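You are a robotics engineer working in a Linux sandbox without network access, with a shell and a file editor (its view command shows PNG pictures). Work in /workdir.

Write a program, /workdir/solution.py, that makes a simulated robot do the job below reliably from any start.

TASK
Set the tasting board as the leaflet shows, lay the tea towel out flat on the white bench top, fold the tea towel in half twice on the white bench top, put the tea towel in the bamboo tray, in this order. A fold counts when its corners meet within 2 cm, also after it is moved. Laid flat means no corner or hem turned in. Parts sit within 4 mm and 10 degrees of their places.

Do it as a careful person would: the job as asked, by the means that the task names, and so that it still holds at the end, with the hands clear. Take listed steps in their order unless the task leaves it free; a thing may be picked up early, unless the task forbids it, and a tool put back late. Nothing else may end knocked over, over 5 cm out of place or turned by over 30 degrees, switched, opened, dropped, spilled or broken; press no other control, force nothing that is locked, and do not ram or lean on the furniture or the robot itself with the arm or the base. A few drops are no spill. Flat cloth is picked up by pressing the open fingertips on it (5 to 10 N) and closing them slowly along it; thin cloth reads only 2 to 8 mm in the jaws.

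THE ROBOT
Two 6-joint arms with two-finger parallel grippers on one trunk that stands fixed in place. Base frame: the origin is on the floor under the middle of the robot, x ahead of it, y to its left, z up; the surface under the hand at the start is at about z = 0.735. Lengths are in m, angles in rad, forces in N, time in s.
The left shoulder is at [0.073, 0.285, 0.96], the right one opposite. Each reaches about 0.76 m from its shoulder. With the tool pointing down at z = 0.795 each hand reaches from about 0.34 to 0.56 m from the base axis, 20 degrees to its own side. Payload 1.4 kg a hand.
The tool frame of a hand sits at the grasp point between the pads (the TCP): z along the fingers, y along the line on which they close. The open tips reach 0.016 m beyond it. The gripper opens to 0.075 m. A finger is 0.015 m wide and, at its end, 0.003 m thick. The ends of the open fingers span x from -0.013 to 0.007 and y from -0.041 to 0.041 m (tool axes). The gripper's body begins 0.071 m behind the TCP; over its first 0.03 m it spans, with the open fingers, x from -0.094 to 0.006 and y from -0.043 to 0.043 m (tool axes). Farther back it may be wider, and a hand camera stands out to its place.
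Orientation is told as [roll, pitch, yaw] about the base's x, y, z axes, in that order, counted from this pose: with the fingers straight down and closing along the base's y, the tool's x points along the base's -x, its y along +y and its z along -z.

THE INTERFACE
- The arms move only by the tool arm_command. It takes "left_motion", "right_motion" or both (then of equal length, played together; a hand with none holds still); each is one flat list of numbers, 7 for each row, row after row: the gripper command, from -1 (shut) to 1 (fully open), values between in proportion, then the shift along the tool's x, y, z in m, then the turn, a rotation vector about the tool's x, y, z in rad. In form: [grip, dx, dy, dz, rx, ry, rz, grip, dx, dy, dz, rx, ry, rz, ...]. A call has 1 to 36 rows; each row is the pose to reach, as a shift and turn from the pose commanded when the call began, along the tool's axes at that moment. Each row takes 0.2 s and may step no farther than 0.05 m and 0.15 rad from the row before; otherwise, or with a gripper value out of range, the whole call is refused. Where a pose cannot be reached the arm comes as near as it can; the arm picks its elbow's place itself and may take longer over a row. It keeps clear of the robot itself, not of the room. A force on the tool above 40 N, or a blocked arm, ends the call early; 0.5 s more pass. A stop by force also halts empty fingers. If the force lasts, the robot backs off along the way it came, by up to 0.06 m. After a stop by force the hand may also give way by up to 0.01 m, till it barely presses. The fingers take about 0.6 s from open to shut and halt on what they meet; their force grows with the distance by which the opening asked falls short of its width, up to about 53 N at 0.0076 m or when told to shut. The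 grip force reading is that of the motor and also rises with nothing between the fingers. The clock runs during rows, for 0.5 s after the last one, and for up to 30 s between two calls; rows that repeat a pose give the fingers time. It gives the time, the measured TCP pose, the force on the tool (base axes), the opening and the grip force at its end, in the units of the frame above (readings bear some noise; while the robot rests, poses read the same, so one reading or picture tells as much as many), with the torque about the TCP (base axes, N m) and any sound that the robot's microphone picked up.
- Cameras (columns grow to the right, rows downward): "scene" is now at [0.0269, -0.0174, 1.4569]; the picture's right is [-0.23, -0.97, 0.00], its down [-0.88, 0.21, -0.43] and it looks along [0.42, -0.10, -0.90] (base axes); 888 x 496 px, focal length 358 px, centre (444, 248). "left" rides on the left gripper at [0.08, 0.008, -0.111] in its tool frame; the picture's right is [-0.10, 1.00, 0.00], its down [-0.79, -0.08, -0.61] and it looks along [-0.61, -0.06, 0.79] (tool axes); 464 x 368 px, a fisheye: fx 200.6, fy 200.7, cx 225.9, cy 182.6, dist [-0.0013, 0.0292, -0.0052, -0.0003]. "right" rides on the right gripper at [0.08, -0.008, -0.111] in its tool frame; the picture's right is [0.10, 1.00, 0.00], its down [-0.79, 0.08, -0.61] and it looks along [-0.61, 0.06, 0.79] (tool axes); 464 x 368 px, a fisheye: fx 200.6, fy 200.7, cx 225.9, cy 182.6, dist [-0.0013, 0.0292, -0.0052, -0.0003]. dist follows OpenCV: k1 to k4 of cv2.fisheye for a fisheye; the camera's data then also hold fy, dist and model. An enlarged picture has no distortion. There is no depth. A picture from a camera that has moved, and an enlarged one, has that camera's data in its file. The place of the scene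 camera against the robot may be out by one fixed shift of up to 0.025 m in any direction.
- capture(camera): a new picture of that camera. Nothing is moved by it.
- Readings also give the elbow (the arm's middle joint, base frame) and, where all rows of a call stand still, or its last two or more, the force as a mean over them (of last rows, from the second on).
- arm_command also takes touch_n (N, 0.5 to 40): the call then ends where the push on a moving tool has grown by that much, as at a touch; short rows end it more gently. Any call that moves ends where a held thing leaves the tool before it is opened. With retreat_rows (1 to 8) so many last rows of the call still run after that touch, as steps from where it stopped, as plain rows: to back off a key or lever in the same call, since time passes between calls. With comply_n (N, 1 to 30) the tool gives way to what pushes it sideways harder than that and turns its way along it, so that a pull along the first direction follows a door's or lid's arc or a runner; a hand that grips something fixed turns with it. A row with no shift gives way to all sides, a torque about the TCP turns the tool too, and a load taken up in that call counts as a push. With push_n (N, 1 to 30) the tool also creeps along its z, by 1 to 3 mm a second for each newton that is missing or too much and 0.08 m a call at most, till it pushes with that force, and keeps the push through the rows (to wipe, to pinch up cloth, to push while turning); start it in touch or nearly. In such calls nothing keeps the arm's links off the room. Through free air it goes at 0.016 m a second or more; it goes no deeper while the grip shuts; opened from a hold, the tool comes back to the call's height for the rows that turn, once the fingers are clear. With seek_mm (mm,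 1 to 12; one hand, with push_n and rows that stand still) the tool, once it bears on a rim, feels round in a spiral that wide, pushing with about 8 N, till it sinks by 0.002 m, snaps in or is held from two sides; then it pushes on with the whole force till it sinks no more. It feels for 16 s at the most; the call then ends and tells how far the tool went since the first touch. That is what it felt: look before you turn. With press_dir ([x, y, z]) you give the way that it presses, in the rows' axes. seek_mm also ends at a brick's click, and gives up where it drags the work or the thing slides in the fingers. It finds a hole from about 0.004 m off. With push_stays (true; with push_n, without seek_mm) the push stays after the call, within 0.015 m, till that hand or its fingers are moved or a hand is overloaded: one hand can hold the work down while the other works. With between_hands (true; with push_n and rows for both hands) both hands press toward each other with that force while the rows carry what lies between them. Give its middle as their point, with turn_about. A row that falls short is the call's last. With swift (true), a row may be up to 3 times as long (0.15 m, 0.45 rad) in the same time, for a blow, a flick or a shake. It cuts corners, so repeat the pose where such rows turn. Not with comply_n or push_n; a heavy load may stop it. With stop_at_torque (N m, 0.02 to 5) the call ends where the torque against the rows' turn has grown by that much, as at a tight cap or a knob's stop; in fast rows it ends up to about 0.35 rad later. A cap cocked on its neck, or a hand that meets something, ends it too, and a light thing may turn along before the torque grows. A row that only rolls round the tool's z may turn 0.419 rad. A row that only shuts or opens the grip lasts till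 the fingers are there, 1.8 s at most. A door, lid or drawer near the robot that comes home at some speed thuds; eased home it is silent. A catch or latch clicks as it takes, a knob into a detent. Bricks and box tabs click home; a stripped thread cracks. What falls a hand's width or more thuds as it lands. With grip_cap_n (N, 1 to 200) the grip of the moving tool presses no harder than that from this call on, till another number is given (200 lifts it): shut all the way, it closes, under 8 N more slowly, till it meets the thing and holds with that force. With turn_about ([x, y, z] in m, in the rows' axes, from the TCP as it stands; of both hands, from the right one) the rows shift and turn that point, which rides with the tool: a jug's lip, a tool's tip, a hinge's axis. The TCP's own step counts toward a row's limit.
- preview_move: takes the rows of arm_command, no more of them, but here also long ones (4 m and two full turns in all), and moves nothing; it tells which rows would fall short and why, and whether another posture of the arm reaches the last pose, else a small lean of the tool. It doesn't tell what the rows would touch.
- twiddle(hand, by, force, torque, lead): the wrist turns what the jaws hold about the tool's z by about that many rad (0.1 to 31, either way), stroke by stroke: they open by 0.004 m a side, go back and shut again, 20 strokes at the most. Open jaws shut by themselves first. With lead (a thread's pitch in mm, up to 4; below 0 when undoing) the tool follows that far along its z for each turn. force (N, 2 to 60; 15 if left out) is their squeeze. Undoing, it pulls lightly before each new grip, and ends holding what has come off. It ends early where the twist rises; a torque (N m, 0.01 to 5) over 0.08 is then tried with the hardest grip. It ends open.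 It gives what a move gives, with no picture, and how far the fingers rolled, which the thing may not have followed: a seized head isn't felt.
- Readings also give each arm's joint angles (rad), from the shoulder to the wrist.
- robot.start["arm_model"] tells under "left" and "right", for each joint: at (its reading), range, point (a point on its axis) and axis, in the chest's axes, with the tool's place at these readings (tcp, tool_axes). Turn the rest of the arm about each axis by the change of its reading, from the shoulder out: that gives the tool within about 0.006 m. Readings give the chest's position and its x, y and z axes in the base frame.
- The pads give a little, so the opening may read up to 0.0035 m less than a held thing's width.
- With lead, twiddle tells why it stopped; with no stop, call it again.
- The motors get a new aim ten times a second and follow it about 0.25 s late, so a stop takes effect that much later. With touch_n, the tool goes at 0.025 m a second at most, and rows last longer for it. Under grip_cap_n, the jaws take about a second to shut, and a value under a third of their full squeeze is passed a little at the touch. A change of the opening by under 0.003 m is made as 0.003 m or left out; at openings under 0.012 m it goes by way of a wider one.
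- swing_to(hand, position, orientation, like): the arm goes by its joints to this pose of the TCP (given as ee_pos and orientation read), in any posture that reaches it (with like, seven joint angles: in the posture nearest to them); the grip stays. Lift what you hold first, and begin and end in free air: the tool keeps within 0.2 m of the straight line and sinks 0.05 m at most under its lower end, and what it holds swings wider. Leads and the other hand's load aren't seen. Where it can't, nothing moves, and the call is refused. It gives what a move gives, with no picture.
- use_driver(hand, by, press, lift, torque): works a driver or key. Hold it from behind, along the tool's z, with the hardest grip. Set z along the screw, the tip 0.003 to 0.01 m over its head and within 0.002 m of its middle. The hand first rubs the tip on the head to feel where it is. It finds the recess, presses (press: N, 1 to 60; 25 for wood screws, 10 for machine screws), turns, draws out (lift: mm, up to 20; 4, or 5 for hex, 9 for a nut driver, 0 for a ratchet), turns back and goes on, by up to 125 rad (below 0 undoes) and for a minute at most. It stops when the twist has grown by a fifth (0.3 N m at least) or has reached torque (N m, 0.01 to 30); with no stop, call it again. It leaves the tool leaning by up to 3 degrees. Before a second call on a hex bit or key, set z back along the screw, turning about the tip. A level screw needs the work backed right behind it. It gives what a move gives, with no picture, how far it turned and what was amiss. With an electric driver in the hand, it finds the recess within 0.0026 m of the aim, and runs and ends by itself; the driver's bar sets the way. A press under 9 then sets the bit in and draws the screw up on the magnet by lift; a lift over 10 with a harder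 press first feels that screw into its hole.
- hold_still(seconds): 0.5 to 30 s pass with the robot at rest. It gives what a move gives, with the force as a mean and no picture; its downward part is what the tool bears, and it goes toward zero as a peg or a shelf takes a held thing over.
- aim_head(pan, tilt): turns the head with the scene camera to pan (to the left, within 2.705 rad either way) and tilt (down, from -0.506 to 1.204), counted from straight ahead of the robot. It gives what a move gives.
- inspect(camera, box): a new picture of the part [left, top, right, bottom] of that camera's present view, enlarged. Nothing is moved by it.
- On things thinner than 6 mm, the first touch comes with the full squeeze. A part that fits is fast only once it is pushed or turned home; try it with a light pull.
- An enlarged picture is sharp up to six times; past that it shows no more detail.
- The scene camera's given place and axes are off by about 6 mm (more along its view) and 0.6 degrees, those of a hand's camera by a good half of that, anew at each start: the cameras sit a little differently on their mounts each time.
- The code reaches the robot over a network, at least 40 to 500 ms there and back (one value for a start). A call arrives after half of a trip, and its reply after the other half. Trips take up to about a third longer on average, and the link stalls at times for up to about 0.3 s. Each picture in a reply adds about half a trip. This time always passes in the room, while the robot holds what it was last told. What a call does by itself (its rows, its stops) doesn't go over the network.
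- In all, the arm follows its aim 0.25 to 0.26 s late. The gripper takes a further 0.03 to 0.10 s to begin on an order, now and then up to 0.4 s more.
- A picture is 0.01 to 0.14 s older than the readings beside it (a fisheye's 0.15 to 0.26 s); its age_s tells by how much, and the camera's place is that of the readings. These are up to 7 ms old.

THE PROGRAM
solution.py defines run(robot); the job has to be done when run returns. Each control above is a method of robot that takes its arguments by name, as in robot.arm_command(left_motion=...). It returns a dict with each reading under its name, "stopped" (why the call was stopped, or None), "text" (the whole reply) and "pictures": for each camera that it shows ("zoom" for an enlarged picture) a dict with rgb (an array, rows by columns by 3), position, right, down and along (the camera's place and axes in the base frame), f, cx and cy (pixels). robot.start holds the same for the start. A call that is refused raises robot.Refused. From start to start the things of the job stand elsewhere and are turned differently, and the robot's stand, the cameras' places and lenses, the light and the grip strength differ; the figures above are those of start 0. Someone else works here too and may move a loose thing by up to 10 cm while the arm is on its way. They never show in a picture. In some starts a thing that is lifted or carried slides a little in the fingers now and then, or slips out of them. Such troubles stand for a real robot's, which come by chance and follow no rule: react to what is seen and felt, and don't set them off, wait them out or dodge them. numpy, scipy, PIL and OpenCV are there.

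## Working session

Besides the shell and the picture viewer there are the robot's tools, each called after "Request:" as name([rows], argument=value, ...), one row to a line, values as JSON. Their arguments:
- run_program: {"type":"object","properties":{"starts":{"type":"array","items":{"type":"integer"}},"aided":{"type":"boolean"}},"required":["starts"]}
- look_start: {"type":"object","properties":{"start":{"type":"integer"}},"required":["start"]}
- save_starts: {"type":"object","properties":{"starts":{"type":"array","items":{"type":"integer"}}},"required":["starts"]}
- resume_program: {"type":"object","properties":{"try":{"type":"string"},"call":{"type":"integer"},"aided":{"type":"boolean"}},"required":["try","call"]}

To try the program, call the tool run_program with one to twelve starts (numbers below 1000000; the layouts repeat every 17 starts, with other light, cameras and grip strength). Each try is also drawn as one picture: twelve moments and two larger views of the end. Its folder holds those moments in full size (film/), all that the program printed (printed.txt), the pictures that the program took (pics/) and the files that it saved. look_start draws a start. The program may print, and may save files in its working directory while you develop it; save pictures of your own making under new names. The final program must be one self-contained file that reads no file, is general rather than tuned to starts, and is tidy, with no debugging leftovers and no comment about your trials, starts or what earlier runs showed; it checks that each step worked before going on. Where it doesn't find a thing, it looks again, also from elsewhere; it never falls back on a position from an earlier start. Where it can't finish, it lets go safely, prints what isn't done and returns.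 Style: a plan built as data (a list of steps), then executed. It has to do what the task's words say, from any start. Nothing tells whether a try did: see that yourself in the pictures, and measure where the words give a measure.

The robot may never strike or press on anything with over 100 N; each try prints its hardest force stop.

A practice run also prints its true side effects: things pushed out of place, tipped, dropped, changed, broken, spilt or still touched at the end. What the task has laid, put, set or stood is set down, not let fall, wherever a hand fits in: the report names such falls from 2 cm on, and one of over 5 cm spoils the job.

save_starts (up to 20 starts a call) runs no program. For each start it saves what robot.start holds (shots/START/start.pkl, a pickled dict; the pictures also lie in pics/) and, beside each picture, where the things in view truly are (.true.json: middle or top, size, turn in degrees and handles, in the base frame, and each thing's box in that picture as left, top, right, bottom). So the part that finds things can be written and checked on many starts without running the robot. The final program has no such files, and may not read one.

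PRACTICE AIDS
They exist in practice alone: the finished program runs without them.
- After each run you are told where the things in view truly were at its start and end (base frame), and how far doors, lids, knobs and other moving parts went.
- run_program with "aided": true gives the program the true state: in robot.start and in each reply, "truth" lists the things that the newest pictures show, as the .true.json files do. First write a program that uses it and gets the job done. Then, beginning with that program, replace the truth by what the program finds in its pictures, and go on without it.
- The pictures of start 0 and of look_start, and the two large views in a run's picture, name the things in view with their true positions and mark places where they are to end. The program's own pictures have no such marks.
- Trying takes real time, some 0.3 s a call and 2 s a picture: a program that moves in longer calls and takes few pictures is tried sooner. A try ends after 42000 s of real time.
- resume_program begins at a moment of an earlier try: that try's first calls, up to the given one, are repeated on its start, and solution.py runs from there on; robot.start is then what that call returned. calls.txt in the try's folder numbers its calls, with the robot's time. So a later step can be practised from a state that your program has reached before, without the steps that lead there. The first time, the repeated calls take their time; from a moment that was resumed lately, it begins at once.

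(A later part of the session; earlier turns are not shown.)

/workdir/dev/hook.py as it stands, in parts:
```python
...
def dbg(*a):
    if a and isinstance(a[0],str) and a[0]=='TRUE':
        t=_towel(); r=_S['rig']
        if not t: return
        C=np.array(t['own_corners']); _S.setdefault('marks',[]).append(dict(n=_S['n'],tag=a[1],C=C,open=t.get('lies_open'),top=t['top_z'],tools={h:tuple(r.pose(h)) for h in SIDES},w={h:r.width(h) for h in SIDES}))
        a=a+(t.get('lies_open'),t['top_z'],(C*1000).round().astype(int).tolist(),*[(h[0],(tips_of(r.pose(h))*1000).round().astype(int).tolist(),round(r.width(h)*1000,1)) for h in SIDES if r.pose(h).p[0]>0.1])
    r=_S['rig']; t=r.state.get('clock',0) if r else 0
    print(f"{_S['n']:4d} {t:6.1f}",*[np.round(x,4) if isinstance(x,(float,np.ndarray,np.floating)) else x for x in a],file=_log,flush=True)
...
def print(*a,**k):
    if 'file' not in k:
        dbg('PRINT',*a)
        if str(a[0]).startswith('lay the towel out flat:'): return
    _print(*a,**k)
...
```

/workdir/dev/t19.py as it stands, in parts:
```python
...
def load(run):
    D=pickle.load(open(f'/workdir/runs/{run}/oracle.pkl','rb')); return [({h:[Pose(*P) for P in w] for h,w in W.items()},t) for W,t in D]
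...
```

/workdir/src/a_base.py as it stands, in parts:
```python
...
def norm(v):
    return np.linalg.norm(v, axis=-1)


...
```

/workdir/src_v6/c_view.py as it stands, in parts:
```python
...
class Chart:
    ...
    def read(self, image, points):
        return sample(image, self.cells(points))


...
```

```bash
cd /workdir/runs; for s in 204 206 207 213 216; do echo "== $s"; grep -E "GAPS|LAY|PRINT|STOP|PREVIEW [^o]" 037_start$s/dbg.txt | cut -c1-170 | head -60; done
```

```text
== 204
 248  217.0 PRINT put the cup 3 in its place: the hand's camera doesn't show the cup clearly
 329  292.6 LAY lay_out 0.011
 371  356.9 PREVIEW left hand would fall short: row 18, 19, 20, 21, 22, 23, 24, 25, 26, 27, 28, 29, 30, 31, 32, 33, 34 (row 18: joint 6 at its end (1 is at the shoulder);
 371  356.9 PREVIEW left hand would fall short: row 20, 21, 22, 23, 24, 25, 26, 27, 28, 29, 30, 31, 32, 33, 34, 35, 36 (row 20: joint 6 at its end (1 is at the shoulder);
 371  356.9 LAY lay_out 0.011
 410  414.3 PREVIEW right hand would fall short: row 29, 30, 31, 32, 33, 34 (row 29: joint 6 at its end (1 is at the shoulder); short by 0.015 m and 2.775 rad; another po
 410  414.3 PREVIEW left hand would fall short: row 19, 20, 21, 22, 23, 24, 25, 26, 27, 28, 29, 30, 31, 32, 33, 34 (row 19: joint 6 at its end (1 is at the shoulder); sho
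 410  414.3 LAY lay_out 0.011
 439  453.8 STOP  ('l', [0.479, -0.096, 0.752], [3.5, -1.9, 6.0]) ('r', [0.365, -0.241, 0.752], [0.9, -3.1, 6.0]) gap 0.040
 440  455.1 STOP  ('l', [0.477, -0.096, 0.751], [3.2, -1.5, 7.2]) ('r', [0.365, -0.241, 0.752], [0.7, -0.6, 7.4]) gap 0.038
 441  456.4 STOP  ('l', [0.476, -0.096, 0.751], [1.5, 1.0, 7.9]) ('r', [0.365, -0.241, 0.752], [0.1, -0.9, 7.1]) gap 0.037
 451  472.1 STOP  ('l', [0.245, 0.003, 0.993], [-0.9, -0.5, -2.1]) ('r', [0.288, -0.197, 0.961], [-2.1, 0.5, -0.4]) gap -0.007
 451  472.1 PRINT lay the towel out flat: the left hand's way is out of reach
 467  491.0 LAY lay_out 0.011
 512  558.6 LAY lay_out 0.011
 551  619.3 LAY lay_out 0.011
 586  670.2 STOP  ('l', [0.544, 0.038, 0.753], [-2.8, -0.3, 7.2]) ('r', [0.53, -0.236, 0.753], [-4.7, 2.0, 6.2]) gap 0.106
 593  679.9 LAY lay_out 0.011
 645  754.4 LAY lay_out 0.011
 684  814.7 LAY lay_out 0.011
 723  872.4 LAY lay_out 0.011
 762  928.6 PREVIEW left hand would fall short: row 18, 19, 20, 21, 22, 23, 24, 25, 26, 27, 28, 29, 30, 31, 32, 33, 34 (row 18: joint 6 at its end (1 is at the shoulder);
 762  928.6 PREVIEW left hand would fall short: row 18, 19, 20, 21, 22, 23, 24, 25, 26, 27, 28, 29, 30, 31, 32, 33 (row 18: joint 6 at its end (1 is at the shoulder); sho
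 762  928.6 PREVIEW left hand would fall short: row 18, 19, 20, 21, 22, 23, 24, 25, 26 (row 18: joint 6 at its end (1 is at the shoulder); short by 0.019 m and 2.688 rad;
 762  928.6 PREVIEW left hand would fall short: row 33 (row 33: the arm can't take that pose from this posture; short by 0.026 m and 3.805 rad; another posture of the arm
 762  928.6 PREVIEW left hand would fall short: row 31, 32, 33, 34, 35 (row 31: joint 4 at its end (1 is at the shoulder); short by 0.024 m and 3.526 rad; another posture
 762  928.6 LAY lay_out 0.011
 788  967.2 STOP  ('l', [0.371, 0.009, 1.059], [5.4, -5.3, 3.6]) ('r', [0.375, -0.201, 1.063], [2.2, -0.2, 1.9]) gap 0.039
 789  968.1 STOP  ('l', [0.365, 0.009, 1.057], [4.2, -2.4, 3.3]) ('r', [0.374, -0.202, 1.064], [1.6, 1.4, 1.1]) gap 0.041
 790  968.9 STOP  ('l', [0.363, 0.008, 1.058], [3.9, -5.1, 3.0]) ('r', [0.374, -0.203, 1.063], [1.2, 1.1, 1.6]) gap 0.041
 791  969.7 STOP  ('l', [0.361, 0.008, 1.057], [-1.2, 0.6, -3.4]) ('r', [0.373, -0.203, 1.063], [2.2, 0.9, 1.3]) gap 0.042
 792  970.5 STOP  ('l', [0.361, 0.008, 1.057], [2.7, -2.0, 0.4]) ('r', [0.372, -0.204, 1.064], [2.4, 0.3, 1.2]) gap 0.044
 793  971.3 STOP  ('l', [0.361, 0.008, 1.057], [0.5, -1.2, -0.4]) ('r', [0.37, -0.205, 1.062], [-0.3, 1.5, -0.5]) gap 0.046
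 793  971.3 PRINT lay the towel out flat: the right hand's way is out of reach
 809  991.4 LAY lay_out 0.011
 852 1053.8 LAY lay_out 0.011
 892 1114.6 GAPS lay_out 6/6 31/11 16/9 7/8 0/0 21/0 0/0 0/0 0.9207
 892 1114.6 LAY turn_over 0.024
 927 1171.5 GAPS turn_over 21/17 56/5 54/7 5/6 3/0 63/0 0/0 0/0 0.7889
 927 1171.5 PREVIEW left hand would fall short: row 33, 34, 35, 36 (row 33: joint 6 at its end (1 is at the shoulder); short by 0.015 m and 3.211 rad; another posture of 
 927 1171.5 PREVIEW left hand would fall short: row 33, 34, 35, 36 (row 33: joint 6 at its end (1 is at the shoulder); short by 0.015 m and 3.211 rad; another posture of 
 927 1171.5 PREVIEW left hand would fall short: row 33, 34, 35, 36 (row 33: joint 6 at its end (1 is at the shoulder); short by 0.015 m and 3.211 rad; another posture of 
 927 1171.5 PREVIEW left hand would fall short: row 33, 34, 35, 36 (row 33: joint 6 at its end (1 is at the shoulder); short by 0.015 m and 3.211 rad; another posture of 
 927 1171.5 PREVIEW left hand would fall short: row 33, 34, 35, 36 (row 33: joint 6 at its end (1 is at the shoulder); short by 0.015 m and 3.211 rad; another posture of 
 927 1171.5 PREVIEW left hand would fall short: row 33, 34, 35, 36 (row 33: joint 6 at its end (1 is at the shoulder); short by 0.015 m and 3.211 rad; another posture of 
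 927 1171.5 PREVIEW left hand would fall short: row 33, 34, 35, 36 (row 33: joint 6 at its end (1 is at the shoulder); short by 0.015 m and 3.211 rad; another posture of 
 927 1171.5 PREVIEW left hand would fall short: row 33, 34, 35, 36 (row 33: joint 6 at its end (1 is at the shoulder); short by 0.015 m and 3.211 rad; another posture of 
 927 1171.5 PREVIEW left hand would fall short: row 33 (row 33: joint 6 at its end (1 is at the shoulder); short by 0.016 m and 3.229 rad; another posture of the arm reac
 927 1171.5 PREVIEW left hand would fall short: row 33 (row 33: joint 6 at its end (1 is at the shoulder); short by 0.016 m and 3.229 rad; another posture of the arm reac
 927 1171.5 PREVIEW left hand would fall short: row 33 (row 33: joint 6 at its end (1 is at the shoulder); short by 0.016 m and 3.229 rad; another posture of the arm reac
 927 1171.5 PREVIEW left hand would fall short: row 33 (row 33: joint 6 at its end (1 is at the shoulder); short by 0.016 m and 3.229 rad; another posture of the arm reac
 927 1171.5 PREVIEW left hand would fall short: row 33, 34, 35, 36 (row 33: joint 6 at its end (1 is at the shoulder); short by 0.016 m and 3.229 rad; another posture of 
 927 1171.5 PREVIEW left hand would fall short: row 33, 34, 35, 36 (row 33: joint 6 at its end (1 is at the shoulder); short by 0.016 m and 3.229 rad; another posture of 
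 927 1171.5 PREVIEW left hand would fall short: row 33, 34, 35, 36 (row 33: joint 6 at its end (1 is at the shoulder); short by 0.015 m and 3.194 rad; another posture of 
 927 1171.5 PREVIEW left hand would fall short: row 33, 34, 35, 36 (row 33: joint 6 at its end (1 is at the shoulder); short by 0.015 m and 3.194 rad; another posture of 
 927 1171.5 LAY lay_out 0.011
 966 1234.9 PREVIEW left hand would fall short: row 22, 23, 24, 25, 26, 27, 28, 29 (row 22: joint 6 at its end (1 is at the shoulder); short by 0.017 m and 2.793 rad; ano
 966 1234.9 LAY lay_out 0.011
1005 1291.5 GAPS lay_out 20/18 2/1 9/7 11/4 0/0 1/0 0/0 0/0 0.9738
1005 1291.5 PREVIEW left hand would fall short: row 32 (row 32: joint 6 at its end (1 is at the shoulder); short by 0.017 m and 3.264 rad; another posture of the arm reac
== 206
 301  329.7 LAY lay_out 0.011
 343  401.6 LAY lay_out 0.011
 377  456.4 STOP stopped in row 2 (right hand): the force on the tool passed its limit at 43 N (t ('l', [0.333, 0.092, 0.754], [0.0, 1.7, 0.8]) ('r', [0.329, -0.105, 0.75
 377  456.4 PRINT lay the towel out flat: stopped in row 2 (right hand): the force on the tool passed its limit at 43 N (the readings are from after the stop); the comman
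 389  474.0 LAY lay_out 0.011
 428  540.7 LAY lay_out 0.011
 479  621.2 LAY lay_out 0.011
 518  683.5 LAY lay_out 0.011
 558  749.6 LAY lay_out 0.011
 603  821.1 PREVIEW left hand would fall short: row 27, 28, 29, 30, 31, 32 (row 27: joint 6 at its end (1 is at the shoulder); short by 0.014 m and 2.653 rad; another pos
 603  821.1 PREVIEW left hand would fall short: row 30, 31, 32, 33, 34 (row 30: joint 6 at its end (1 is at the shoulder); short by 0.013 m and 2.793 rad; another posture
 603  821.1 PREVIEW right hand would fall short: row 28, 29, 30, 31 (row 28: the arm would meet the other arm; short by 0.004 m and 0.0 rad; another posture of the arm re
 603  821.1 LAY lay_out 0.011
 643  885.4 LAY lay_out 0.011
 683  956.7 PREVIEW left hand would fall short: row 27, 28 (row 27: the arm would meet the other arm; short by 0.024 m and 0.052 rad; another posture of the arm reaches t
 683  956.7 LAY lay_out 0.011
 722 1017.5 GAPS lay_out 23/11 8/4 53/12 14/7 1/0 17/0 57/0 0/0 0.8012
 722 1017.5 LAY lay_out 0.011
 761 1078.7 GAPS lay_out 12/6 3/2 42/17 18/10 0/0 7/0 27/0 0/0 0.8808
 761 1078.7 PREVIEW left hand would fall short: row 32, 33, 34, 35 (row 32: joint 6 at its end (1 is at the shoulder); short by 0.014 m and 2.95 rad; another posture of t
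 761 1078.7 PREVIEW left hand would fall short: row 32, 33, 34, 35 (row 32: joint 6 at its end (1 is at the shoulder); short by 0.014 m and 2.95 rad; another posture of t
 761 1078.7 PREVIEW left hand would fall short: row 32, 33, 34, 35 (row 32: joint 6 at its end (1 is at the shoulder); short by 0.014 m and 2.95 rad; another posture of t
 761 1078.7 PREVIEW left hand would fall short: row 32, 33, 34, 35 (row 32: joint 6 at its end (1 is at the shoulder); short by 0.014 m and 2.95 rad; another posture of t
 761 1078.7 PREVIEW left hand would fall short: row 32, 33, 34, 35 (row 32: joint 6 at its end (1 is at the shoulder); short by 0.013 m and 2.95 rad; another posture of t
 761 1078.7 PREVIEW left hand would fall short: row 32, 33, 34, 35 (row 32: joint 6 at its end (1 is at the shoulder); short by 0.013 m and 2.95 rad; another posture of t
 761 1078.7 LAY turn_over 0.024
 799 1147.0 GAPS turn_over 3/1 53/3 61/11 33/26 0/0 61/0 3/0 0/0 0.7853
 799 1147.0 LAY lay_out 0.024
 821 1182.1 PRINT lay the towel out flat: the fingers don't hold the towel
 834 1198.2 PREVIEW left hand would fall short: row 28 (row 28: the arm would meet the other arm; short by 0.031 m and 0.035 rad; another posture of the arm reaches the l
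 834 1198.2 LAY lay_out 0.011
 873 1263.9 LAY lay_out 0.011
 912 1327.2 LAY lay_out 0.011
 951 1387.9 GAPS lay_out 12/7 9/1 11/3 54/24 0/0 0/0 13/0 11/0 0.8937
 951 1387.9 LAY turn_over 0.038
 986 1448.1 GAPS turn_over 2/3 79/7 72/13 6/2 0/0 73/0 0/0 0/0 0.7578
 986 1448.1 PREVIEW right hand would fall short: row 33, 34, 35, 36 (row 33: joint 6 at its end (1 is at the shoulder); short by 0.011 m and 2.915 rad; another posture of
 986 1448.1 PREVIEW right hand would fall short: row 33, 34, 35, 36 (row 33: joint 6 at its end (1 is at the shoulder); short by 0.011 m and 2.915 rad; another posture of
 986 1448.1 PREVIEW right hand would fall short: row 33, 34, 35, 36 (row 33: joint 6 at its end (1 is at the shoulder); short by 0.012 m and 2.897 rad; another posture of
 986 1448.1 PREVIEW right hand would fall short: row 33, 34, 35, 36 (row 33: joint 6 at its end (1 is at the shoulder); short by 0.012 m and 2.897 rad; another posture of
 986 1448.1 LAY lay_out 0.024
1026 1517.7 GAPS lay_out 7/5 6/4 24/18 1/2 0/0 2/0 0/0 0/0 0.9943
1026 1517.7 PREVIEW left hand would fall short: row 33, 34, 35, 36 (row 33: joint 6 at its end (1 is at the shoulder); short by 0.012 m and 2.897 rad; another posture of 
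1026 1517.7 PREVIEW left hand would fall short: row 33, 34, 35, 36 (row 33: joint 6 at its end (1 is at the shoulder); short by 0.012 m and 2.897 rad; another posture of 
1026 1517.7 LAY turn_over 0.024
1048 1553.4 PRINT lay the towel out flat: the fingers don't hold the towel
1061 1570.5 GAPS None 11/5 4/4 26/17 0/2 0/0 2/0 0/0 9/0 0.9781
1061 1570.5 LAY turn_over 0.024
1083 1606.2 PRINT lay the towel out flat: the fingers don't hold the towel
1096 1623.0 GAPS None 12/5 4/4 26/17 1/2 0/0 2/0 0/0 8/0 0.9759
1096 1623.0 LAY turn_over 0.024
1118 1658.8 PRINT lay the towel out flat: the fingers don't hold the towel
1131 1674.8 GAPS None 13/4 4/4 19/20 0/2 0/0 3/0 0/0 8/0 0.9732
1131 1674.8 LAY turn_over 0.024
1153 1711.1 PRINT lay the towel out flat: the fingers don't hold the towel
1166 1728.0 GAPS None 16/5 4/4 26/17 2/2 0/0 2/0 0/0 10/0 0.9676
1166 1728.0 LAY turn_over 0.024
1197 1774.1 PRINT lay the towel out flat: the fingers don't hold the towel
1210 1789.9 GAPS None 20/6 4/4 25/18 2/2 0/0 2/0 0/0 10/0 0.9666
1210 1789.9 LAY turn_over 0.024
== 207
 313  298.4 LAY lay_out 0.011
 354  362.3 PREVIEW right hand would fall short: row 17, 18, 19, 20, 21, 22, 23, 24, 25, 26, 27, 28, 29, 30, 31, 32, 33, 34 (row 17: joint 6 at its end (1 is at the shoul
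 354  362.3 PREVIEW right hand would fall short: row 33, 34, 35, 36 (row 33: joint 4 at its end (1 is at the shoulder); short by 0.026 m and 3.979 rad; another posture of
 354  362.3 PREVIEW right hand would fall short: row 33, 34, 35, 36 (row 33: the arm can't take that pose from this posture; short by 0.029 m and 4.416 rad; another postu
 354  362.3 LAY lay_out 0.011
 398  423.9 PREVIEW right hand would fall short: row 33 (row 33: joint 4 at its end (1 is at the shoulder); short by 0.025 m and 3.84 rad; another posture of the arm reac
 398  423.9 LAY lay_out 0.011
 432  475.8 STOP  ('l', [0.569, 0.15, 0.754], [-2.4, 0.5, 8.9]) ('r', [0.563, -0.044, 0.757], [2.5, 3.3, 6.5]) gap 0.021
 433  477.1 STOP  ('l', [0.571, 0.15, 0.754], [-1.7, -0.3, 8.6]) ('r', [0.564, -0.048, 0.758], [2.8, 3.2, 5.9]) gap 0.025
 434  477.9 STOP  ('l', [0.572, 0.15, 0.755], [-1.3, -0.2, 9.7]) ('r', [0.566, -0.051, 0.759], [3.7, 4.6, 6.5]) gap 0.028
 434  477.9 PRINT lay the towel out flat: the left hand's way is out of reach
 446  491.5 PREVIEW left hand would fall short: row 28, 29 (row 28: the arm would meet the other arm; short by 0.042 m and 0.0 rad; another posture of the arm reaches the
 446  491.5 LAY lay_out 0.011
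 494  562.3 PREVIEW right hand would fall short: row 30 (row 30: the arm would meet the other arm; short by 0.051 m and 0.087 rad; another posture of the arm reaches the 
 494  562.3 PREVIEW left hand would fall short: row 22, 23, 24, 25, 26, 27, 28, 29, 30, 31, 32, 33, 34 (row 22: joint 6 at its end (1 is at the shoulder); short by 0.011 
 494  562.3 LAY lay_out 0.011
 533  620.7 LAY lay_out 0.011
 572  680.2 LAY lay_out 0.011
 612  739.8 LAY lay_out 0.011
 651  800.2 LAY lay_out 0.011
 694  858.6 STOP  ('l', [0.326, 0.139, 0.969], [-4.0, 2.1, -3.5]) ('r', [0.295, -0.03, 0.992], [-0.8, 0.1, -1.5]) gap 0.005
 694  858.6 PRINT lay the towel out flat: the right hand's way is out of reach
 710  878.3 LAY lay_out 0.011
 735  912.7 PRINT lay the towel out flat: the fingers don't hold the towel
 748  926.6 LAY lay_out 0.011
 770  959.5 PRINT lay the towel out flat: the fingers don't hold the towel
 783  974.0 LAY lay_out 0.011
 805 1006.3 PRINT lay the towel out flat: the fingers don't hold the towel
 818 1020.9 LAY lay_out 0.011
 843 1056.9 PRINT lay the towel out flat: the fingers don't hold the towel
 856 1072.1 LAY lay_out 0.011
 898 1135.4 LAY lay_out 0.011
 923 1169.5 PRINT lay the towel out flat: the fingers don't hold the towel
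 936 1185.3 LAY lay_out 0.011
 958 1217.7 PRINT lay the towel out flat: the fingers don't hold the towel
 965 1226.4 PRINT spread FAILED 0.52 [123 159] t=4104
== 213
 310  320.4 LAY lay_out 0.011
 353  387.8 LAY lay_out 0.011
 375  419.6 PRINT lay the towel out flat: the fingers don't hold the towel
 388  434.1 PREVIEW left hand would fall short: row 30, 31, 32, 33, 34 (row 30: joint 6 at its end (1 is at the shoulder); short by 0.018 m and 2.845 rad; another posture
 388  434.1 PREVIEW left hand would fall short: row 30, 31, 32, 33, 34 (row 30: joint 6 at its end (1 is at the shoulder); short by 0.019 m and 2.845 rad; another posture
 388  434.1 LAY lay_out 0.011
 429  498.9 LAY lay_out 0.011
 451  532.4 PRINT lay the towel out flat: the fingers don't hold the towel
 464  549.2 LAY lay_out 0.011
 503  613.0 GAPS lay_out 3/1 1/2 2/3 26/19 0/0 0/0 5/0 1/0 0.984
 503  613.0 PREVIEW right hand would fall short: row 33, 34, 35, 36 (row 33: joint 6 at its end (1 is at the shoulder); short by 0.01 m and 2.88 rad; another posture of t
 503  613.0 PREVIEW right hand would fall short: row 33, 34, 35, 36 (row 33: joint 6 at its end (1 is at the shoulder); short by 0.01 m and 2.88 rad; another posture of t
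 503  613.0 PREVIEW right hand would fall short: row 33, 34, 35, 36 (row 33: joint 6 at its end (1 is at the shoulder); short by 0.01 m and 2.88 rad; another posture of t
 503  613.0 PREVIEW right hand would fall short: row 33, 34, 35, 36 (row 33: joint 6 at its end (1 is at the shoulder); short by 0.01 m and 2.88 rad; another posture of t
 503  613.0 LAY turn_over 0.024
 539  674.7 GAPS turn_over 2/3 38/1 43/2 0/2 0/0 42/0 1/0 0/0 0.8699
 539  674.7 LAY lay_out 0.024
 561  709.2 PRINT lay the towel out flat: the fingers don't hold the towel
 574  725.5 GAPS None 53/6 0/1 0/3 46/3 0/0 0/0 0/0 45/0 0.8511
 574  725.5 LAY turn_over 0.024
 596  759.5 PRINT lay the towel out flat: the fingers don't hold the towel
 609  775.5 GAPS None 53/5 0/1 1/3 43/3 0/0 0/0 0/0 45/0 0.8521
 609  775.5 LAY turn_over 0.024
 644  834.7 GAPS turn_over 3/2 38/3 56/2 22/24 0/0 48/0 0/0 0/0 0.8406
 644  834.7 PREVIEW left hand would fall short: row 33, 34, 35, 36 (row 33: joint 6 at its end (1 is at the shoulder); short by 0.012 m and 2.862 rad; another posture of 
 644  834.7 PREVIEW left hand would fall short: row 33, 34, 35, 36 (row 33: joint 6 at its end (1 is at the shoulder); short by 0.011 m and 2.862 rad; another posture of 
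 644  834.7 LAY lay_out 0.024
 683  899.3 GAPS lay_out 1/2 0/2 4/3 21/24 0/0 0/0 0/0 0/0 1.0131
 683  899.3 LAY turn_over 0.024
 718  958.1 GAPS turn_over 2/2 41/2 40/2 2/2 0/0 42/0 0/0 0/0 0.8709
 718  958.1 LAY lay_out 0.024
 740  992.3 PRINT lay the towel out flat: the fingers don't hold the towel
 753 1008.1 GAPS None 47/2 1/3 0/2 42/2 0/0 1/0 0/0 41/0 0.8683
 753 1008.1 LAY turn_over 0.024
 788 1067.2 GAPS turn_over 3/4 40/1 39/2 2/5 0/0 42/0 0/0 0/0 0.8732
 788 1067.2 LAY lay_out 0.024
 827 1131.4 GAPS lay_out 2/3 0/3 3/5 11/14 0/0 0/0 0/0 0/0 1.0195
 827 1131.4 LAY turn_over 0.024
 862 1189.8 GAPS turn_over 1/2 41/2 40/2 3/3 0/0 42/0 0/0 0/0 0.8707
 862 1189.8 LAY lay_out 0.024
 901 1254.0 GAPS lay_out 0/2 3/6 7/10 0/3 0/0 0/0 0/0 0/0 1.0277
 901 1254.0 LAY turn_over 0.024
 936 1312.6 GAPS turn_over 4/4 40/1 42/3 2/4 0/0 42/0 0/0 0/0 0.8746
 936 1312.6 LAY lay_out 0.024
 975 1376.2 GAPS lay_out 2/3 0/3 3/3 47/26 0/0 0/0 0/0 5/0 0.9759
 975 1376.2 LAY turn_over 0.038
1010 1435.0 GAPS turn_over 0/2 69/1 52/9 2/3 0/0 72/0 0/0 0/0 0.7733
1010 1435.0 LAY lay_out 0.024
1032 1468.1 PRINT lay the towel out flat: the fingers don't hold the towel
1045 1484.5 LAY lay_out 0.011
1067 1516.6 PRINT lay the towel out flat: the fingers don't hold the towel
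1080 1530.5 PREVIEW left hand would fall short: row 21, 22, 23, 24, 25, 26, 27, 28 (row 21: joint 6 at its end (1 is at the shoulder); short by 0.014 m and 2.513 rad; ano
1080 1530.5 PREVIEW left hand would fall short: row 27, 28, 29, 30, 31 (row 27: the arm would meet the other arm; short by 0.03 m and 0.07 rad; another posture of the arm
1080 1530.5 PREVIEW left hand would fall short: row 21, 22, 23, 24, 25, 26, 27, 28 (row 21: joint 6 at its end (1 is at the shoulder); short by 0.014 m and 2.496 rad; ano
1080 1530.5 PREVIEW left hand would fall short: row 21, 22, 23, 24, 25, 26, 27, 28, 29, 30, 31, 32, 33 (row 21: joint 6 at its end (1 is at the shoulder); short by 0.015 
1080 1530.5 LAY lay_out 0.011
1119 1596.2 LAY lay_out 0.011
1141 1627.5 PRINT lay the towel out flat: the fingers don't hold the towel
1148 1636.2 PRINT spread FAILED 0.73 [130 174] t=4277
== 216
 347  307.9 LAY lay_out 0.011
 393  373.8 PREVIEW left hand would fall short: row 32, 33, 34, 35 (row 32: joint 6 at its end (1 is at the shoulder); short by 0.018 m and 3.176 rad; another posture of 
 393  373.8 PREVIEW left hand would fall short: row 32, 33, 34, 35 (row 32: joint 6 at its end (1 is at the shoulder); short by 0.018 m and 3.176 rad; another posture of 
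 393  373.8 PREVIEW left hand would fall short: row 30, 31, 32, 33, 34 (row 30: joint 6 at its end (1 is at the shoulder); short by 0.02 m and 3.142 rad; another posture 
 393  373.8 LAY lay_out 0.011
 422  423.7 STOP  ('l', [0.349, 0.006, 0.775], [-0.8, 1.1, 0.6]) ('r', [0.344, -0.107, 0.771], [-2.5, -1.2, 1.5]) gap -0.020
 422  423.7 PRINT lay the towel out flat: the left hand's way is out of reach
 425  426.8 STOP stopped in row 1 (left hand): the arm was blocked (arm near the other arm); the  ('l', [0.347, 0.011, 0.771], [0.1, 0.8, -0.3]) ('r', [0.346, -0.108, 0.7
 433  434.5 LAY lay_out 0.011
 474  494.4 GAPS lay_out 19/12 4/3 7/6 3/3 0/0 2/0 0/0 2/0 0.991
 474  494.4 PREVIEW right hand would fall short: row 33, 34, 35, 36 (row 33: joint 6 at its end (1 is at the shoulder); short by 0.011 m and 2.827 rad; another posture of
 474  494.4 PREVIEW right hand would fall short: row 33, 34, 35, 36 (row 33: joint 6 at its end (1 is at the shoulder); short by 0.011 m and 2.827 rad; another posture of
 474  494.4 PREVIEW right hand would fall short: row 33, 34, 35, 36 (row 33: joint 6 at its end (1 is at the shoulder); short by 0.01 m and 2.827 rad; another posture of 
 474  494.4 PREVIEW right hand would fall short: row 33, 34, 35, 36 (row 33: joint 6 at its end (1 is at the shoulder); short by 0.01 m and 2.827 rad; another posture of 
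 474  494.4 LAY turn_over 0.024
 512  554.6 GAPS turn_over 2/4 42/3 43/4 6/6 0/0 41/0 0/0 0/0 0.8719
 512  554.6 LAY lay_out 0.024
 551  614.9 GAPS lay_out 12/2 9/10 0/2 3/6 0/0 0/0 0/0 17/0 0.9736
 551  614.9 LAY turn_over 0.024
 586  670.8 GAPS turn_over 13/11 58/1 70/1 1/2 0/0 72/0 0/0 0/0 0.7718
 586  670.8 LAY lay_out 0.024
 637  742.5 GAPS lay_out 22/9 0/2 3/4 14/3 0/0 1/0 0/0 22/0 0.9539
 637  742.5 PREVIEW left hand would fall short: row 33, 34, 35, 36 (row 33: joint 6 at its end (1 is at the shoulder); short by 0.014 m and 3.072 rad; another posture of 
 637  742.5 PREVIEW left hand would fall short: row 33, 34, 35, 36 (row 33: joint 6 at its end (1 is at the shoulder); short by 0.014 m and 3.072 rad; another posture of 
 637  742.5 PREVIEW left hand would fall short: row 33, 34, 35, 36 (row 33: joint 6 at its end (1 is at the shoulder); short by 0.014 m and 3.089 rad; another posture of 
 637  742.5 PREVIEW left hand would fall short: row 33, 34, 35, 36 (row 33: joint 6 at its end (1 is at the shoulder); short by 0.014 m and 3.089 rad; another posture of 
 637  742.5 PREVIEW left hand would fall short: row 33, 34, 35, 36 (row 33: joint 6 at its end (1 is at the shoulder); short by 0.014 m and 3.072 rad; another posture of 
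 637  742.5 PREVIEW left hand would fall short: row 33, 34, 35, 36 (row 33: joint 6 at its end (1 is at the shoulder); short by 0.014 m and 3.072 rad; another posture of 
 637  742.5 PREVIEW left hand would fall short: row 33, 34, 35, 36 (row 33: joint 6 at its end (1 is at the shoulder); short by 0.014 m and 3.072 rad; another posture of 
 637  742.5 PREVIEW left hand would fall short: row 33, 34, 35, 36 (row 33: joint 6 at its end (1 is at the shoulder); short by 0.014 m and 3.072 rad; another posture of 
 637  742.5 PREVIEW left hand would fall short: row 33, 34, 35, 36 (row 33: joint 6 at its end (1 is at the shoulder); short by 0.016 m and 3.107 rad; another posture of 
 637  742.5 PREVIEW left hand would fall short: row 33, 34, 35, 36 (row 33: joint 6 at its end (1 is at the shoulder); short by 0.016 m and 3.107 rad; another posture of 
 637  742.5 PREVIEW left hand would fall short: row 33, 34, 35, 36 (row 33: joint 6 at its end (1 is at the shoulder); short by 0.015 m and 3.107 rad; another posture of 
 637  742.5 PREVIEW left hand would fall short: row 33, 34, 35, 36 (row 33: joint 6 at its end (1 is at the shoulder); short by 0.014 m and 3.107 rad; another posture of 
 637  742.5 PREVIEW left hand would fall short: row 33, 34, 35, 36 (row 33: joint 6 at its end (1 is at the shoulder); short by 0.015 m and 3.107 rad; another posture of 
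 637  742.5 PREVIEW left hand would fall short: row 33, 34, 35, 36 (row 33: joint 6 at its end (1 is at the shoulder); short by 0.015 m and 3.107 rad; another posture of 
 637  742.5 PREVIEW left hand would fall short: row 33, 34, 35, 36 (row 33: joint 6 at its end (1 is at the shoulder); short by 0.015 m and 3.054 rad; another posture of 
 637  742.5 PREVIEW left hand would fall short: row 33, 34, 35, 36 (row 33: joint 6 at its end (1 is at the shoulder); short by 0.015 m and 3.054 rad; another posture of 
 637  742.5 LAY lay_out 0.011
 676  805.6 GAPS lay_out 16/8 2/3 2/3 2/2 0/0 0/0 0/0 0/0 1.0031
 676  805.6 LAY turn_over 0.024
 714  864.9 GAPS turn_over 3/4 35/7 43/2 2/3 0/0 43/0 0/0 0/0 0.8706
 714  864.9 PREVIEW right hand would fall short: row 33, 34, 35, 36 (row 33: joint 6 at its end (1 is at the shoulder); short by 0.009 m and 2.653 rad; another posture of
 714  864.9 PREVIEW right hand would fall short: row 33, 34, 35, 36 (row 33: joint 6 at its end (1 is at the shoulder); short by 0.008 m and 2.67 rad; another posture of 
 714  864.9 PREVIEW right hand would fall short: row 33, 34, 35, 36 (row 33: joint 6 at its end (1 is at the shoulder); short by 0.008 m and 2.653 rad; another posture of
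 714  864.9 PREVIEW right hand would fall short: row 33, 34, 35, 36 (row 33: joint 6 at its end (1 is at the shoulder); short by 0.008 m and 2.653 rad; another posture of
 714  864.9 LAY lay_out 0.024
 753  926.9 GAPS lay_out 13/4 3/3 0/1 12/9 0/0 0/0 0/0 16/0 0.9634
 753  926.9 LAY turn_over 0.024
 796  979.7 PRINT lay the towel out flat: the fingers don't hold the towel
 809  995.3 GAPS None 34/5 5/4 0/1 16/7 0/0 0/0 0/0 30/0 0.9172
 809  995.3 LAY turn_over 0.024
 837 1033.5 PRINT lay the towel out flat: the fingers don't hold the towel
 850 1049.3 GAPS None 57/8 5/3 0/1 19/7 0/0 0/0 0/0 37/0 0.8832
 850 1049.3 LAY turn_over 0.024
 875 1083.7 PRINT lay the towel out flat: the fingers don't hold the towel
 888 1099.0 GAPS None 81/13 3/3 1/1 18/7 0/0 0/0 0/0 41/0 0.8535
 888 1099.0 PREVIEW left hand would fall short: row 27 (row 27: the arm would meet the other arm; short by 0.024 m and 0.0 rad; another posture of the arm reaches the las
 888 1099.0 LAY lay_out 0.011
 933 1164.5 GAPS lay_out 2/3 31/18 19/13 12/7 0/0 0/0 0/0 0/0 0.978
```

```bash
cd /workdir/dev; cat > rounds.py <<'E'
import pickle,sys,glob,re,numpy as np
def rounds(run):
    M=pickle.load(open(run+'/marks.pkl','rb')); L=open(run+'/dbg.txt').read().splitlines()
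    lays=[(int(l.split()[0]),l.split()[3],l.split()[4]) for l in L if ' LAY ' in l]
    out=[]
    for i,(n,act,ins) in enumerate(lays):
        n1=lays[i+1][0] if i+1<len(lays) else 10**6
        before=[m for m in M if m['tag']=='look' and m['n']<=n][-1]
        ms=[m for m in M if n<m['n']<=n1]; after=next((m for m in ms if m['tag']=='look'),None)
        if after: ms=[m for m in ms if m['n']<=after['n']]
        g={}
        for m in ms: g.setdefault(m['tag'],m)
        err=[l.split(':',1)[1].strip()[:30] for l in L if ' PRINT lay the' in l and n<int(l.split()[0])<=(after['n'] if after else n1)]
        out.append(dict(n=n,act=act,ins=ins,before=before,after=after,g=g,err=err))
    return out
def tips(t):
    p,R=t; return p+R@[0.0065*np.clip(-4*R[2,0],-1,1),0,0.016]
if __name__=='__main__':
  for run in sys.argv[1:]:
    print('==',run)
    for r in rounds('/workdir/runs/'+run):
        g=r['g']; s=''
        if 'pressed' in g:
            m=g['pressed']; ids=[]
            for h in('left','right'):
                p,R=m['tools'][h]; t=tips((p,R)); w=m['w'][h]; F=[t+R[:,1]*w/2,t-R[:,1]*w/2]
                d=np.array([[np.linalg.norm((f-c)[:2]) for c in m['C']] for f in F]).min(0); k=d.argmin(); ids.append(k)
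                s+=f" {h[0]}:c{k}@{d[k]*1e3:3.0f} ln{np.arccos(-R[2,2]):.1f}"
            s+=' adj' if (ids[0]-ids[1])%2 else ' dia' if ids[0]!=ids[1] else ' same'
        if 'shut' in g: s+=' w %.1f %.1f'%tuple(g['shut']['w'][h]*1e3 for h in('left','right'))
        if 'hung' in g: m=g['hung']; s+=' ap %.0f'%(1e3*np.linalg.norm(tips(m['tools']['left'])-tips(m['tools']['right'])))
        print(f"{r['n']:5d} {r['act'][:4]}{'H' if r['ins']!='0.011' else ' '} {r['before']['open']}->{r['after']['open'] if r['after'] else None}",s,*r['err'])
E
python3 rounds.py 037_start204 037_start205 037_start206 037_start207 037_start208 037_start210
```

```text
== 037_start204
  329 lay_  0.32->0.63  l:c3@  3 ln0.8 r:c2@ 19 ln0.0 adj w 3.1 2.2 ap 185
  371 lay_  0.63->0.54  l:c0@ 15 ln0.0 r:c1@ 66 ln0.0 adj w 2.0 3.1 ap 202
  410 lay_  0.54->0.43  l:c3@ 17 ln0.8 r:c2@ 28 ln0.7 adj w 1.7 6.2 ap 222 the left hand's way is out of 
  467 lay_  0.43->0.47  l:c0@ 18 ln0.6 r:c1@ 35 ln0.1 adj w 2.0 2.2 ap 284
  512 lay_  0.47->0.41  l:c0@ 25 ln0.2 r:c1@ 20 ln0.7 adj w 3.9 2.5 ap 171
  551 lay_  0.41->0.4  l:c0@ 24 ln0.1 r:c2@ 51 ln0.0 dia w 3.1 4.2 ap 266
  593 lay_  0.4->0.36  l:c0@ 12 ln0.4 r:c2@ 36 ln0.5 dia w 2.5 4.2 ap 244
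  645 lay_  0.36->0.4  l:c0@ 16 ln0.4 r:c2@ 74 ln0.5 dia w 2.2 6.4 ap 231
  684 lay_  0.4->0.51  l:c0@ 16 ln0.4 r:c1@ 22 ln0.0 adj w 4.2 2.5 ap 188
  723 lay_  0.51->0.5  l:c0@ 20 ln0.0 r:c1@  7 ln0.0 adj w 3.1 2.5 ap 194
  762 lay_  0.5->0.29  l:c0@ 28 ln0.1 r:c3@ 44 ln0.0 adj w 3.9 4.5 ap 217 the right hand's way is out of
  809 lay_  0.29->0.37  l:c0@ 26 ln0.0 r:c3@ 23 ln0.0 adj w 3.1 7.0 ap 220
  852 lay_  0.37->0.88  l:c0@ 20 ln0.0 r:c1@ 16 ln0.6 adj w 2.8 2.5 ap 218
  892 turnH 0.88->0.75  l:c3@ 22 ln0.1 r:c2@ 26 ln0.1 adj w 2.2 2.0 ap 281
  927 lay_  0.75->0.73  l:c3@ 34 ln0.6 r:c2@ 41 ln0.0 adj w 3.4 3.1 ap 238
  966 lay_  0.73->0.94  l:c0@ 17 ln0.0 r:c1@ 11 ln0.0 adj w 2.5 2.5 ap 222
 1005 lay_  0.94->0.94  l:c3@ 20 ln0.5 r:c2@  5 ln0.5 adj w 2.5 0.0 the fingers don't hold the tow
 1049 lay_  0.94->0.95  l:c3@ 21 ln0.5 r:c0@ 16 ln0.5 adj w 2.5 2.2 ap 215
 1089 turnH 0.95->0.95  l:c3@ 24 ln0.0 r:c0@ 29 ln0.2 adj w 2.2 0.0 the fingers don't hold the tow
 1124 turnH 0.95->0.93  l:c3@ 21 ln0.2 r:c0@ 29 ln0.0 adj w 2.5 0.0 the fingers don't hold the tow
 1159 turnH 0.93->0.93  l:c3@ 19 ln0.0 r:c0@ 40 ln0.2 adj w 2.5 0.0 the fingers don't hold the tow
 1194 turnH 0.93->0.92  l:c3@ 15 ln0.2 r:c0@ 36 ln0.0 adj w 2.5 0.0 the fingers don't hold the tow
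 1229 turnH 0.92->None  l:c3@ 34 ln0.2 r:c0@ 41 ln0.3 adj w 3.1 0.0 the fingers don't hold the tow
== 037_start205
  344 lay_H 0.33->0.35  l:c0@704 ln0.0 r:c2@ 41 ln0.0 dia
  361 lay_  0.35->0.37  l:c0@ 35 ln0.8 r:c2@ 42 ln0.0 dia w 0.0 4.0 the fingers don't hold the tow
  423 lay_  0.37->0.4  l:c2@ 13 ln0.8 r:c0@ 24 ln0.7 dia w 2.0 4.8 ap 233
  466 lay_  0.4->0.83  l:c3@ 14 ln0.8 r:c0@ 48 ln0.3 adj w 2.4 2.4 ap 201
  507 turnH 0.83->0.66  l:c3@ 52 ln0.1 r:c0@ 63 ln0.2 adj w 3.2 1.6 ap 303
  543 lay_H 0.66->0.94  l:c2@ 31 ln0.0 r:c1@ 23 ln0.1 adj w 2.4 2.4 ap 306
  586 turnH 0.94->0.74  l:c2@ 58 ln0.1 r:c1@ 42 ln0.1 adj w 2.4 2.4 ap 287
  621 lay_H 0.74->0.96  l:c3@ 33 ln0.1 r:c0@ 22 ln0.1 adj w 2.8 2.0 ap 284
  660 turnH 0.96->0.84  l:c3@ 38 ln0.0 r:c0@ 33 ln0.0 adj w 2.4 4.0 ap 290
  695 lay_H 0.84->0.97  l:c2@ 37 ln0.4 r:c1@ 20 ln0.0 adj w 2.4 2.4 ap 273
  740 turnH 0.97->0.87  l:c2@ 37 ln0.3 r:c1@ 12 ln0.0 adj w 2.4 2.8 ap 258
  775 lay_H 0.87->0.98  l:c3@ 32 ln0.0 r:c0@ 26 ln0.1 adj w 2.4 2.0 ap 299
  815 turnH 0.98->0.84  l:c3@ 33 ln0.0 r:c0@ 28 ln0.1 adj w 2.4 2.4 ap 295
  850 lay_H 0.84->0.99  l:c2@ 35 ln0.3 r:c1@ 26 ln0.0 adj w 2.4 2.4 ap 290
 1036 lay_  0.51->0.5  l:c1@ 24 ln0.4 r:c3@ 24 ln0.4 dia w 3.6 2.4 ap 232
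 1076 lay_  0.5->0.49  l:c1@119 ln0.2 r:c3@104 ln0.5 dia w 2.4 2.0 ap 238
 1115 lay_  0.49->0.52  l:c0@  4 ln0.4 r:c2@ 16 ln0.0 dia w 3.2 2.4 ap 226
 1154 lay_  0.52->0.53  l:c0@102 ln0.5 r:c3@ 78 ln0.0 adj w 3.2 4.4 ap 245
 1194 lay_  0.53->0.47  l:c1@ 86 ln0.5 r:c3@ 75 ln0.4 dia w 2.4 3.2 ap 222
 1233 lay_  0.47->0.4  l:c1@ 11 ln0.0 r:c3@ 33 ln0.5 dia w 4.4 3.6 ap 232
 1277 lay_  0.4->0.47  l:c1@ 91 ln0.5 r:c2@ 37 ln0.5 adj w 3.2 3.2 ap 216
 1316 lay_  0.47->0.56  l:c0@ 84 ln0.6 r:c3@ 60 ln0.5 adj w 2.8 2.8 ap 214
 1355 lay_  0.56->0.5  l:c0@ 32 ln0.0 r:c2@ 16 ln0.0 dia w 2.0 2.0 ap 237
 1394 lay_  0.5->0.57  l:c0@ 57 ln0.2 r:c3@ 35 ln0.7 adj w 4.4 4.0 ap 240
 1458 lay_  0.57->0.57  l:c0@ 13 ln0.0 r:c2@ 14 ln0.0 dia w 2.4 0.0 the fingers don't hold the tow
 1493 lay_  0.57->0.95  l:c1@ 28 ln0.0 r:c2@ 17 ln0.0 adj w 2.4 2.4 ap 203
 1532 turnH 0.95->0.82  l:c1@ 17 ln0.0 r:c2@ 16 ln0.0 adj w 2.4 2.4 ap 288
 1568 lay_H 0.82->0.95  l:c0@ 39 ln0.3 r:c3@ 25 ln0.0 adj w 2.4 2.0 ap 282
 1608 turnH 0.95->0.81  l:c0@ 44 ln0.1 r:c3@ 24 ln0.1 adj w 2.0 2.0 ap 295
== 037_start206
  301 lay_  0.31->0.49  l:c0@ 30 ln0.8 r:c2@ 22 ln0.4 dia w 4.0 2.6 ap 234
  343 lay_  0.49->0.7  l:c1@ 14 ln0.0 r:c2@ 33 ln0.5 adj w 2.6 4.0 ap 212 stopped in row 2 (right hand):
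  389 lay_  0.7->0.48  l:c0@ 16 ln0.8 r:c3@ 49 ln0.8 adj w 2.0 2.6 ap 148
  428 lay_  0.48->0.69  l:c0@ 30 ln0.4 r:c1@ 12 ln0.8 adj w 2.0 2.6 ap 159
  479 lay_  0.69->0.75  l:c0@ 77 ln0.0 r:c2@ 15 ln0.4 dia w 4.3 2.3 ap 226
  518 lay_  0.75->0.58  l:c0@ 54 ln0.6 r:c2@ 14 ln0.4 dia w 2.6 2.0 ap 270
  558 lay_  0.58->0.67  l:c1@ 23 ln0.8 r:c2@ 24 ln0.4 adj w 2.3 2.3 ap 166
  603 lay_  0.67->0.64  l:c1@ 17 ln0.0 r:c2@ 25 ln0.0 adj w 3.3 2.6 ap 169
  643 lay_  0.64->0.77  l:c2@ 14 ln0.6 r:c3@ 15 ln0.4 adj w 2.3 2.6 ap 193
  683 lay_  0.77->0.79  l:c2@ 12 ln0.0 r:c3@ 10 ln0.0 adj w 3.0 2.6 ap 197
  722 lay_  0.79->0.86  l:c2@ 14 ln0.0 r:c3@ 13 ln0.0 adj w 3.0 2.6 ap 208
  761 turnH 0.86->0.76  l:c2@ 46 ln0.0 r:c3@ 22 ln0.4 adj w 2.3 2.3 ap 242
  799 lay_H 0.76->0.75  l:c1@ 20 ln0.4 r:c0@ 27 ln0.2 adj w 0.0 2.3 the fingers don't hold the tow
  834 lay_  0.75->0.75  l:c2@ 52 ln0.5 r:c3@ 35 ln0.5 adj w 2.3 3.0 ap 227
  873 lay_  0.75->0.75  l:c2@ 31 ln0.5 r:c3@ 51 ln0.4 adj w 3.3 3.0 ap 227
  912 lay_  0.75->0.87  l:c1@ 11 ln0.1 r:c0@ 18 ln0.0 adj w 2.3 2.0 ap 187
  951 turnH 0.87->0.73  l:c1@ 27 ln0.4 r:c0@ 56 ln0.1 adj w 2.0 4.3 ap 247
  986 lay_H 0.73->0.96  l:c2@ 22 ln0.0 r:c3@ 28 ln0.0 adj w 2.3 2.3 ap 289
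 1026 turnH 0.96->0.95  l:c2@ 31 ln0.2 r:c3@ 26 ln0.0 adj w 0.0 2.3 the fingers don't hold the tow
 1061 turnH 0.95->0.95  l:c2@ 40 ln0.5 r:c3@ 25 ln0.6 adj w 0.0 1.7 the fingers don't hold the tow
 1096 turnH 0.95->0.93  l:c2@ 38 ln0.0 r:c3@ 35 ln0.5 adj w 0.0 2.0 the fingers don't hold the tow
 1131 turnH 0.93->0.94  l:c2@ 40 ln0.0 r:c3@ 27 ln0.4 adj w 0.0 2.3 the fingers don't hold the tow
 1166 turnH 0.94->0.94  l:c2@ 39 ln0.6 r:c3@ 20 ln0.6 adj w 0.0 2.6 the fingers don't hold the tow
 1210 turnH 0.94->None  l:c2@ 40 ln0.1 r:c3@ 24 ln0.1 adj w 0.0 2.3 the fingers don't hold the tow
== 037_start207
  313 lay_  0.35->0.5  l:c1@ 47 ln0.3 r:c2@ 30 ln0.8 adj w 8.1 3.5 ap 225
  354 lay_  0.5->0.45  l:c0@ 38 ln0.0 r:c2@ 17 ln0.0 dia w 3.8 3.2 ap 281
  398 lay_  0.45->0.46  l:c1@ 24 ln0.6 r:c2@ 14 ln0.0 adj w 3.2 8.1 ap 196 the left hand's way is out of 
  446 lay_  0.46->0.44  l:c1@ 21 ln0.7 r:c2@ 19 ln0.5 adj w 3.5 3.8 ap 185
  494 lay_  0.44->0.45  l:c0@ 21 ln0.0 r:c2@ 23 ln0.5 dia w 2.6 3.2 ap 291
  533 lay_  0.45->0.47  l:c0@ 22 ln0.0 r:c3@ 15 ln0.7 adj w 2.6 3.5 ap 200
  572 lay_  0.47->0.47  l:c0@ 23 ln0.4 r:c3@ 26 ln0.6 adj w 2.9 3.8 ap 230
  612 lay_  0.47->0.47  l:c0@ 25 ln0.2 r:c1@ 10 ln0.8 adj w 3.2 3.8 ap 166
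  651 lay_  0.47->0.31  l:c0@ 28 ln0.8 r:c1@ 14 ln0.7 adj w 3.8 3.8 ap 175 the right hand's way is out of
  710 lay_  0.31->0.33  l:c0@ 60 ln0.0 r:c2@ 18 ln0.5 dia w 6.7 0.0 the fingers don't hold the tow
  748 lay_  0.33->0.34  l:c0@ 71 ln0.7 r:c2@ 14 ln0.0 dia w 2.0 0.0 the fingers don't hold the tow
  783 lay_  0.34->0.33  l:c0@ 98 ln0.8 r:c2@ 16 ln0.0 dia w 2.3 0.0 the fingers don't hold the tow
  818 lay_  0.33->0.36  l:c0@ 33 ln0.1 r:c2@ 14 ln0.0 dia w 2.0 0.0 the fingers don't hold the tow
  856 lay_  0.36->0.55  l:c0@ 47 ln0.0 r:c3@ 27 ln0.0 adj w 4.1 4.3 ap 189
  898 lay_  0.55->0.54  l:c1@ 16 ln0.8 r:c2@ 15 ln0.0 adj w 2.6 0.6 the fingers don't hold the tow
  936 lay_  0.54->None  l:c1@ 17 ln0.6 r:c2@ 16 ln0.2 adj w 3.2 0.0 the fingers don't hold the tow
== 037_start208
  420 lay_  0.31->0.53  l:c0@ 32 ln0.7 r:c2@  6 ln0.1 dia w 3.1 2.0 ap 268
  463 lay_  0.53->0.98  l:c1@ 11 ln0.1 r:c2@ 16 ln0.1 adj w 2.6 1.9 ap 232
== 037_start210
  315 lay_H 0.31->0.32  l:c0@710 ln0.0 r:c1@ 34 ln0.0 adj
  332 lay_H 0.32->0.32  l:c3@544 ln0.0 r:c1@ 48 ln0.0 dia
  349 lay_  0.32->0.36  l:c3@ 19 ln0.0 r:c0@ 14 ln0.8 adj w 9.0 4.2 ap 214
  395 lay_  0.36->0.41  l:c2@ 16 ln0.5 r:c0@ 37 ln0.0 dia w 2.1 6.1 ap 235
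  438 lay_  0.41->0.38  l:c3@ 15 ln0.8 r:c0@ 54 ln0.4 adj w 2.3 3.2 ap 171 the left hand's way is out of 
  478 lay_  0.38->0.43  l:c2@ 48 ln0.1 r:c0@ 29 ln0.0 dia w 2.1 2.7 ap 279
  527 lay_  0.43->0.44  l:c3@ 76 ln0.4 r:c0@ 30 ln0.5 adj w 2.1 4.8 ap 229
  566 lay_  0.44->0.55  l:c2@ 30 ln0.1 r:c1@ 16 ln0.0 adj w 2.9 2.3 ap 176
  605 lay_  0.55->0.52  l:c3@ 77 ln0.0 r:c1@ 15 ln0.0 dia w 4.2 2.3 ap 207
  647 lay_  0.52->0.52  l:c3@ 73 ln0.0 r:c1@ 13 ln0.0 dia w 0.0 2.3 the fingers don't hold the tow
  682 lay_  0.52->0.52  l:c3@ 63 ln0.4 r:c0@ 37 ln0.2 adj w 4.0 2.1 ap 208
  741 lay_  0.52->0.45  l:c3@ 94 ln0.4 r:c0@ 60 ln0.5 adj w 1.9 4.2 ap 178
  789 lay_  0.45->0.37  l:c3@ 36 ln0.6 r:c0@ 55 ln0.5 adj w 3.4 3.4 ap 211
  831 lay_  0.37->0.21  l:c3@ 42 ln0.7 r:c0@ 75 ln0.7 adj w 8.6 4.2 ap 159 the right hand's way is out of
  874 lay_  0.21->0.23  l:c2@ 28 ln0.1 r:c1@ 38 ln0.8 adj w 3.2 8.8 ap 168
  915 lay_  0.23->0.31  l:c0@ 78 ln0.0 r:c1@ 49 ln0.7 adj w 2.3 8.4 ap 175
  955 lay_H 0.31->0.29  l:c2@614 ln0.0 r:c0@ 20 ln0.5 dia
  972 lay_  0.29->0.38  l:c3@ 36 ln0.6 r:c1@ 21 ln0.1 dia w 4.0 3.4 ap 169
 1012 lay_  0.38->0.42  l:c2@ 18 ln0.0 r:c1@ 21 ln0.4 adj w 2.1 3.2 ap 200
 1060 lay_  0.42->0.93  l:c2@ 14 ln0.0 r:c1@ 14 ln0.0 adj w 2.1 2.1 ap 216
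 1099 turnH 0.93->0.8  l:c2@ 30 ln0.1 r:c1@ 23 ln0.2 adj w 2.1 2.1 ap 268
 1134 lay_H 0.8->0.95  l:c3@ 19 ln0.2 r:c0@ 29 ln0.3 adj w 2.9 2.1 ap 262
 1173 turnH 0.95->0.8  l:c3@ 26 ln0.1 r:c0@ 30 ln0.3 adj w 2.3 2.1 ap 273
 1208 lay_H 0.8->0.95  l:c2@ 22 ln0.1 r:c1@ 28 ln0.1 adj w 2.1 1.7 ap 281
 1247 lay_  0.95->0.69  l:c2@ 66 ln0.0 r:c1@ 71 ln0.0 adj w 2.3 2.1 ap 244
 1286 lay_  0.69->0.85  l:c3@ 32 ln0.6 r:c0@ 34 ln0.3 adj w 2.1 2.1 ap 202
 1328 lay_  0.85->0.65  l:c3@ 19 ln0.2 r:c0@ 33 ln0.6 adj w 2.9 2.1 ap 217
 1367 lay_  0.65->0.66  l:c3@ 89 ln0.1 r:c1@ 13 ln0.0 dia w 2.1 1.9 ap 213
 1406 lay_  0.66->0.67  l:c2@ 13 ln0.4 r:c0@ 19 ln0.0 dia w 2.7 1.9 ap 238
 1445 lay_  0.67->0.66  l:c3@ 59 ln0.5 r:c0@ 24 ln0.1 adj w 2.1 2.1 ap 245
 1493 lay_  0.66->0.67  l:c1@ 46 ln0.1 r:c0@ 14 ln0.0 adj w 2.7 2.1 ap 243
 1532 lay_  0.67->0.76  l:c3@ 55 ln0.6 r:c0@ 15 ln0.0 adj w 2.3 2.3 ap 222
```

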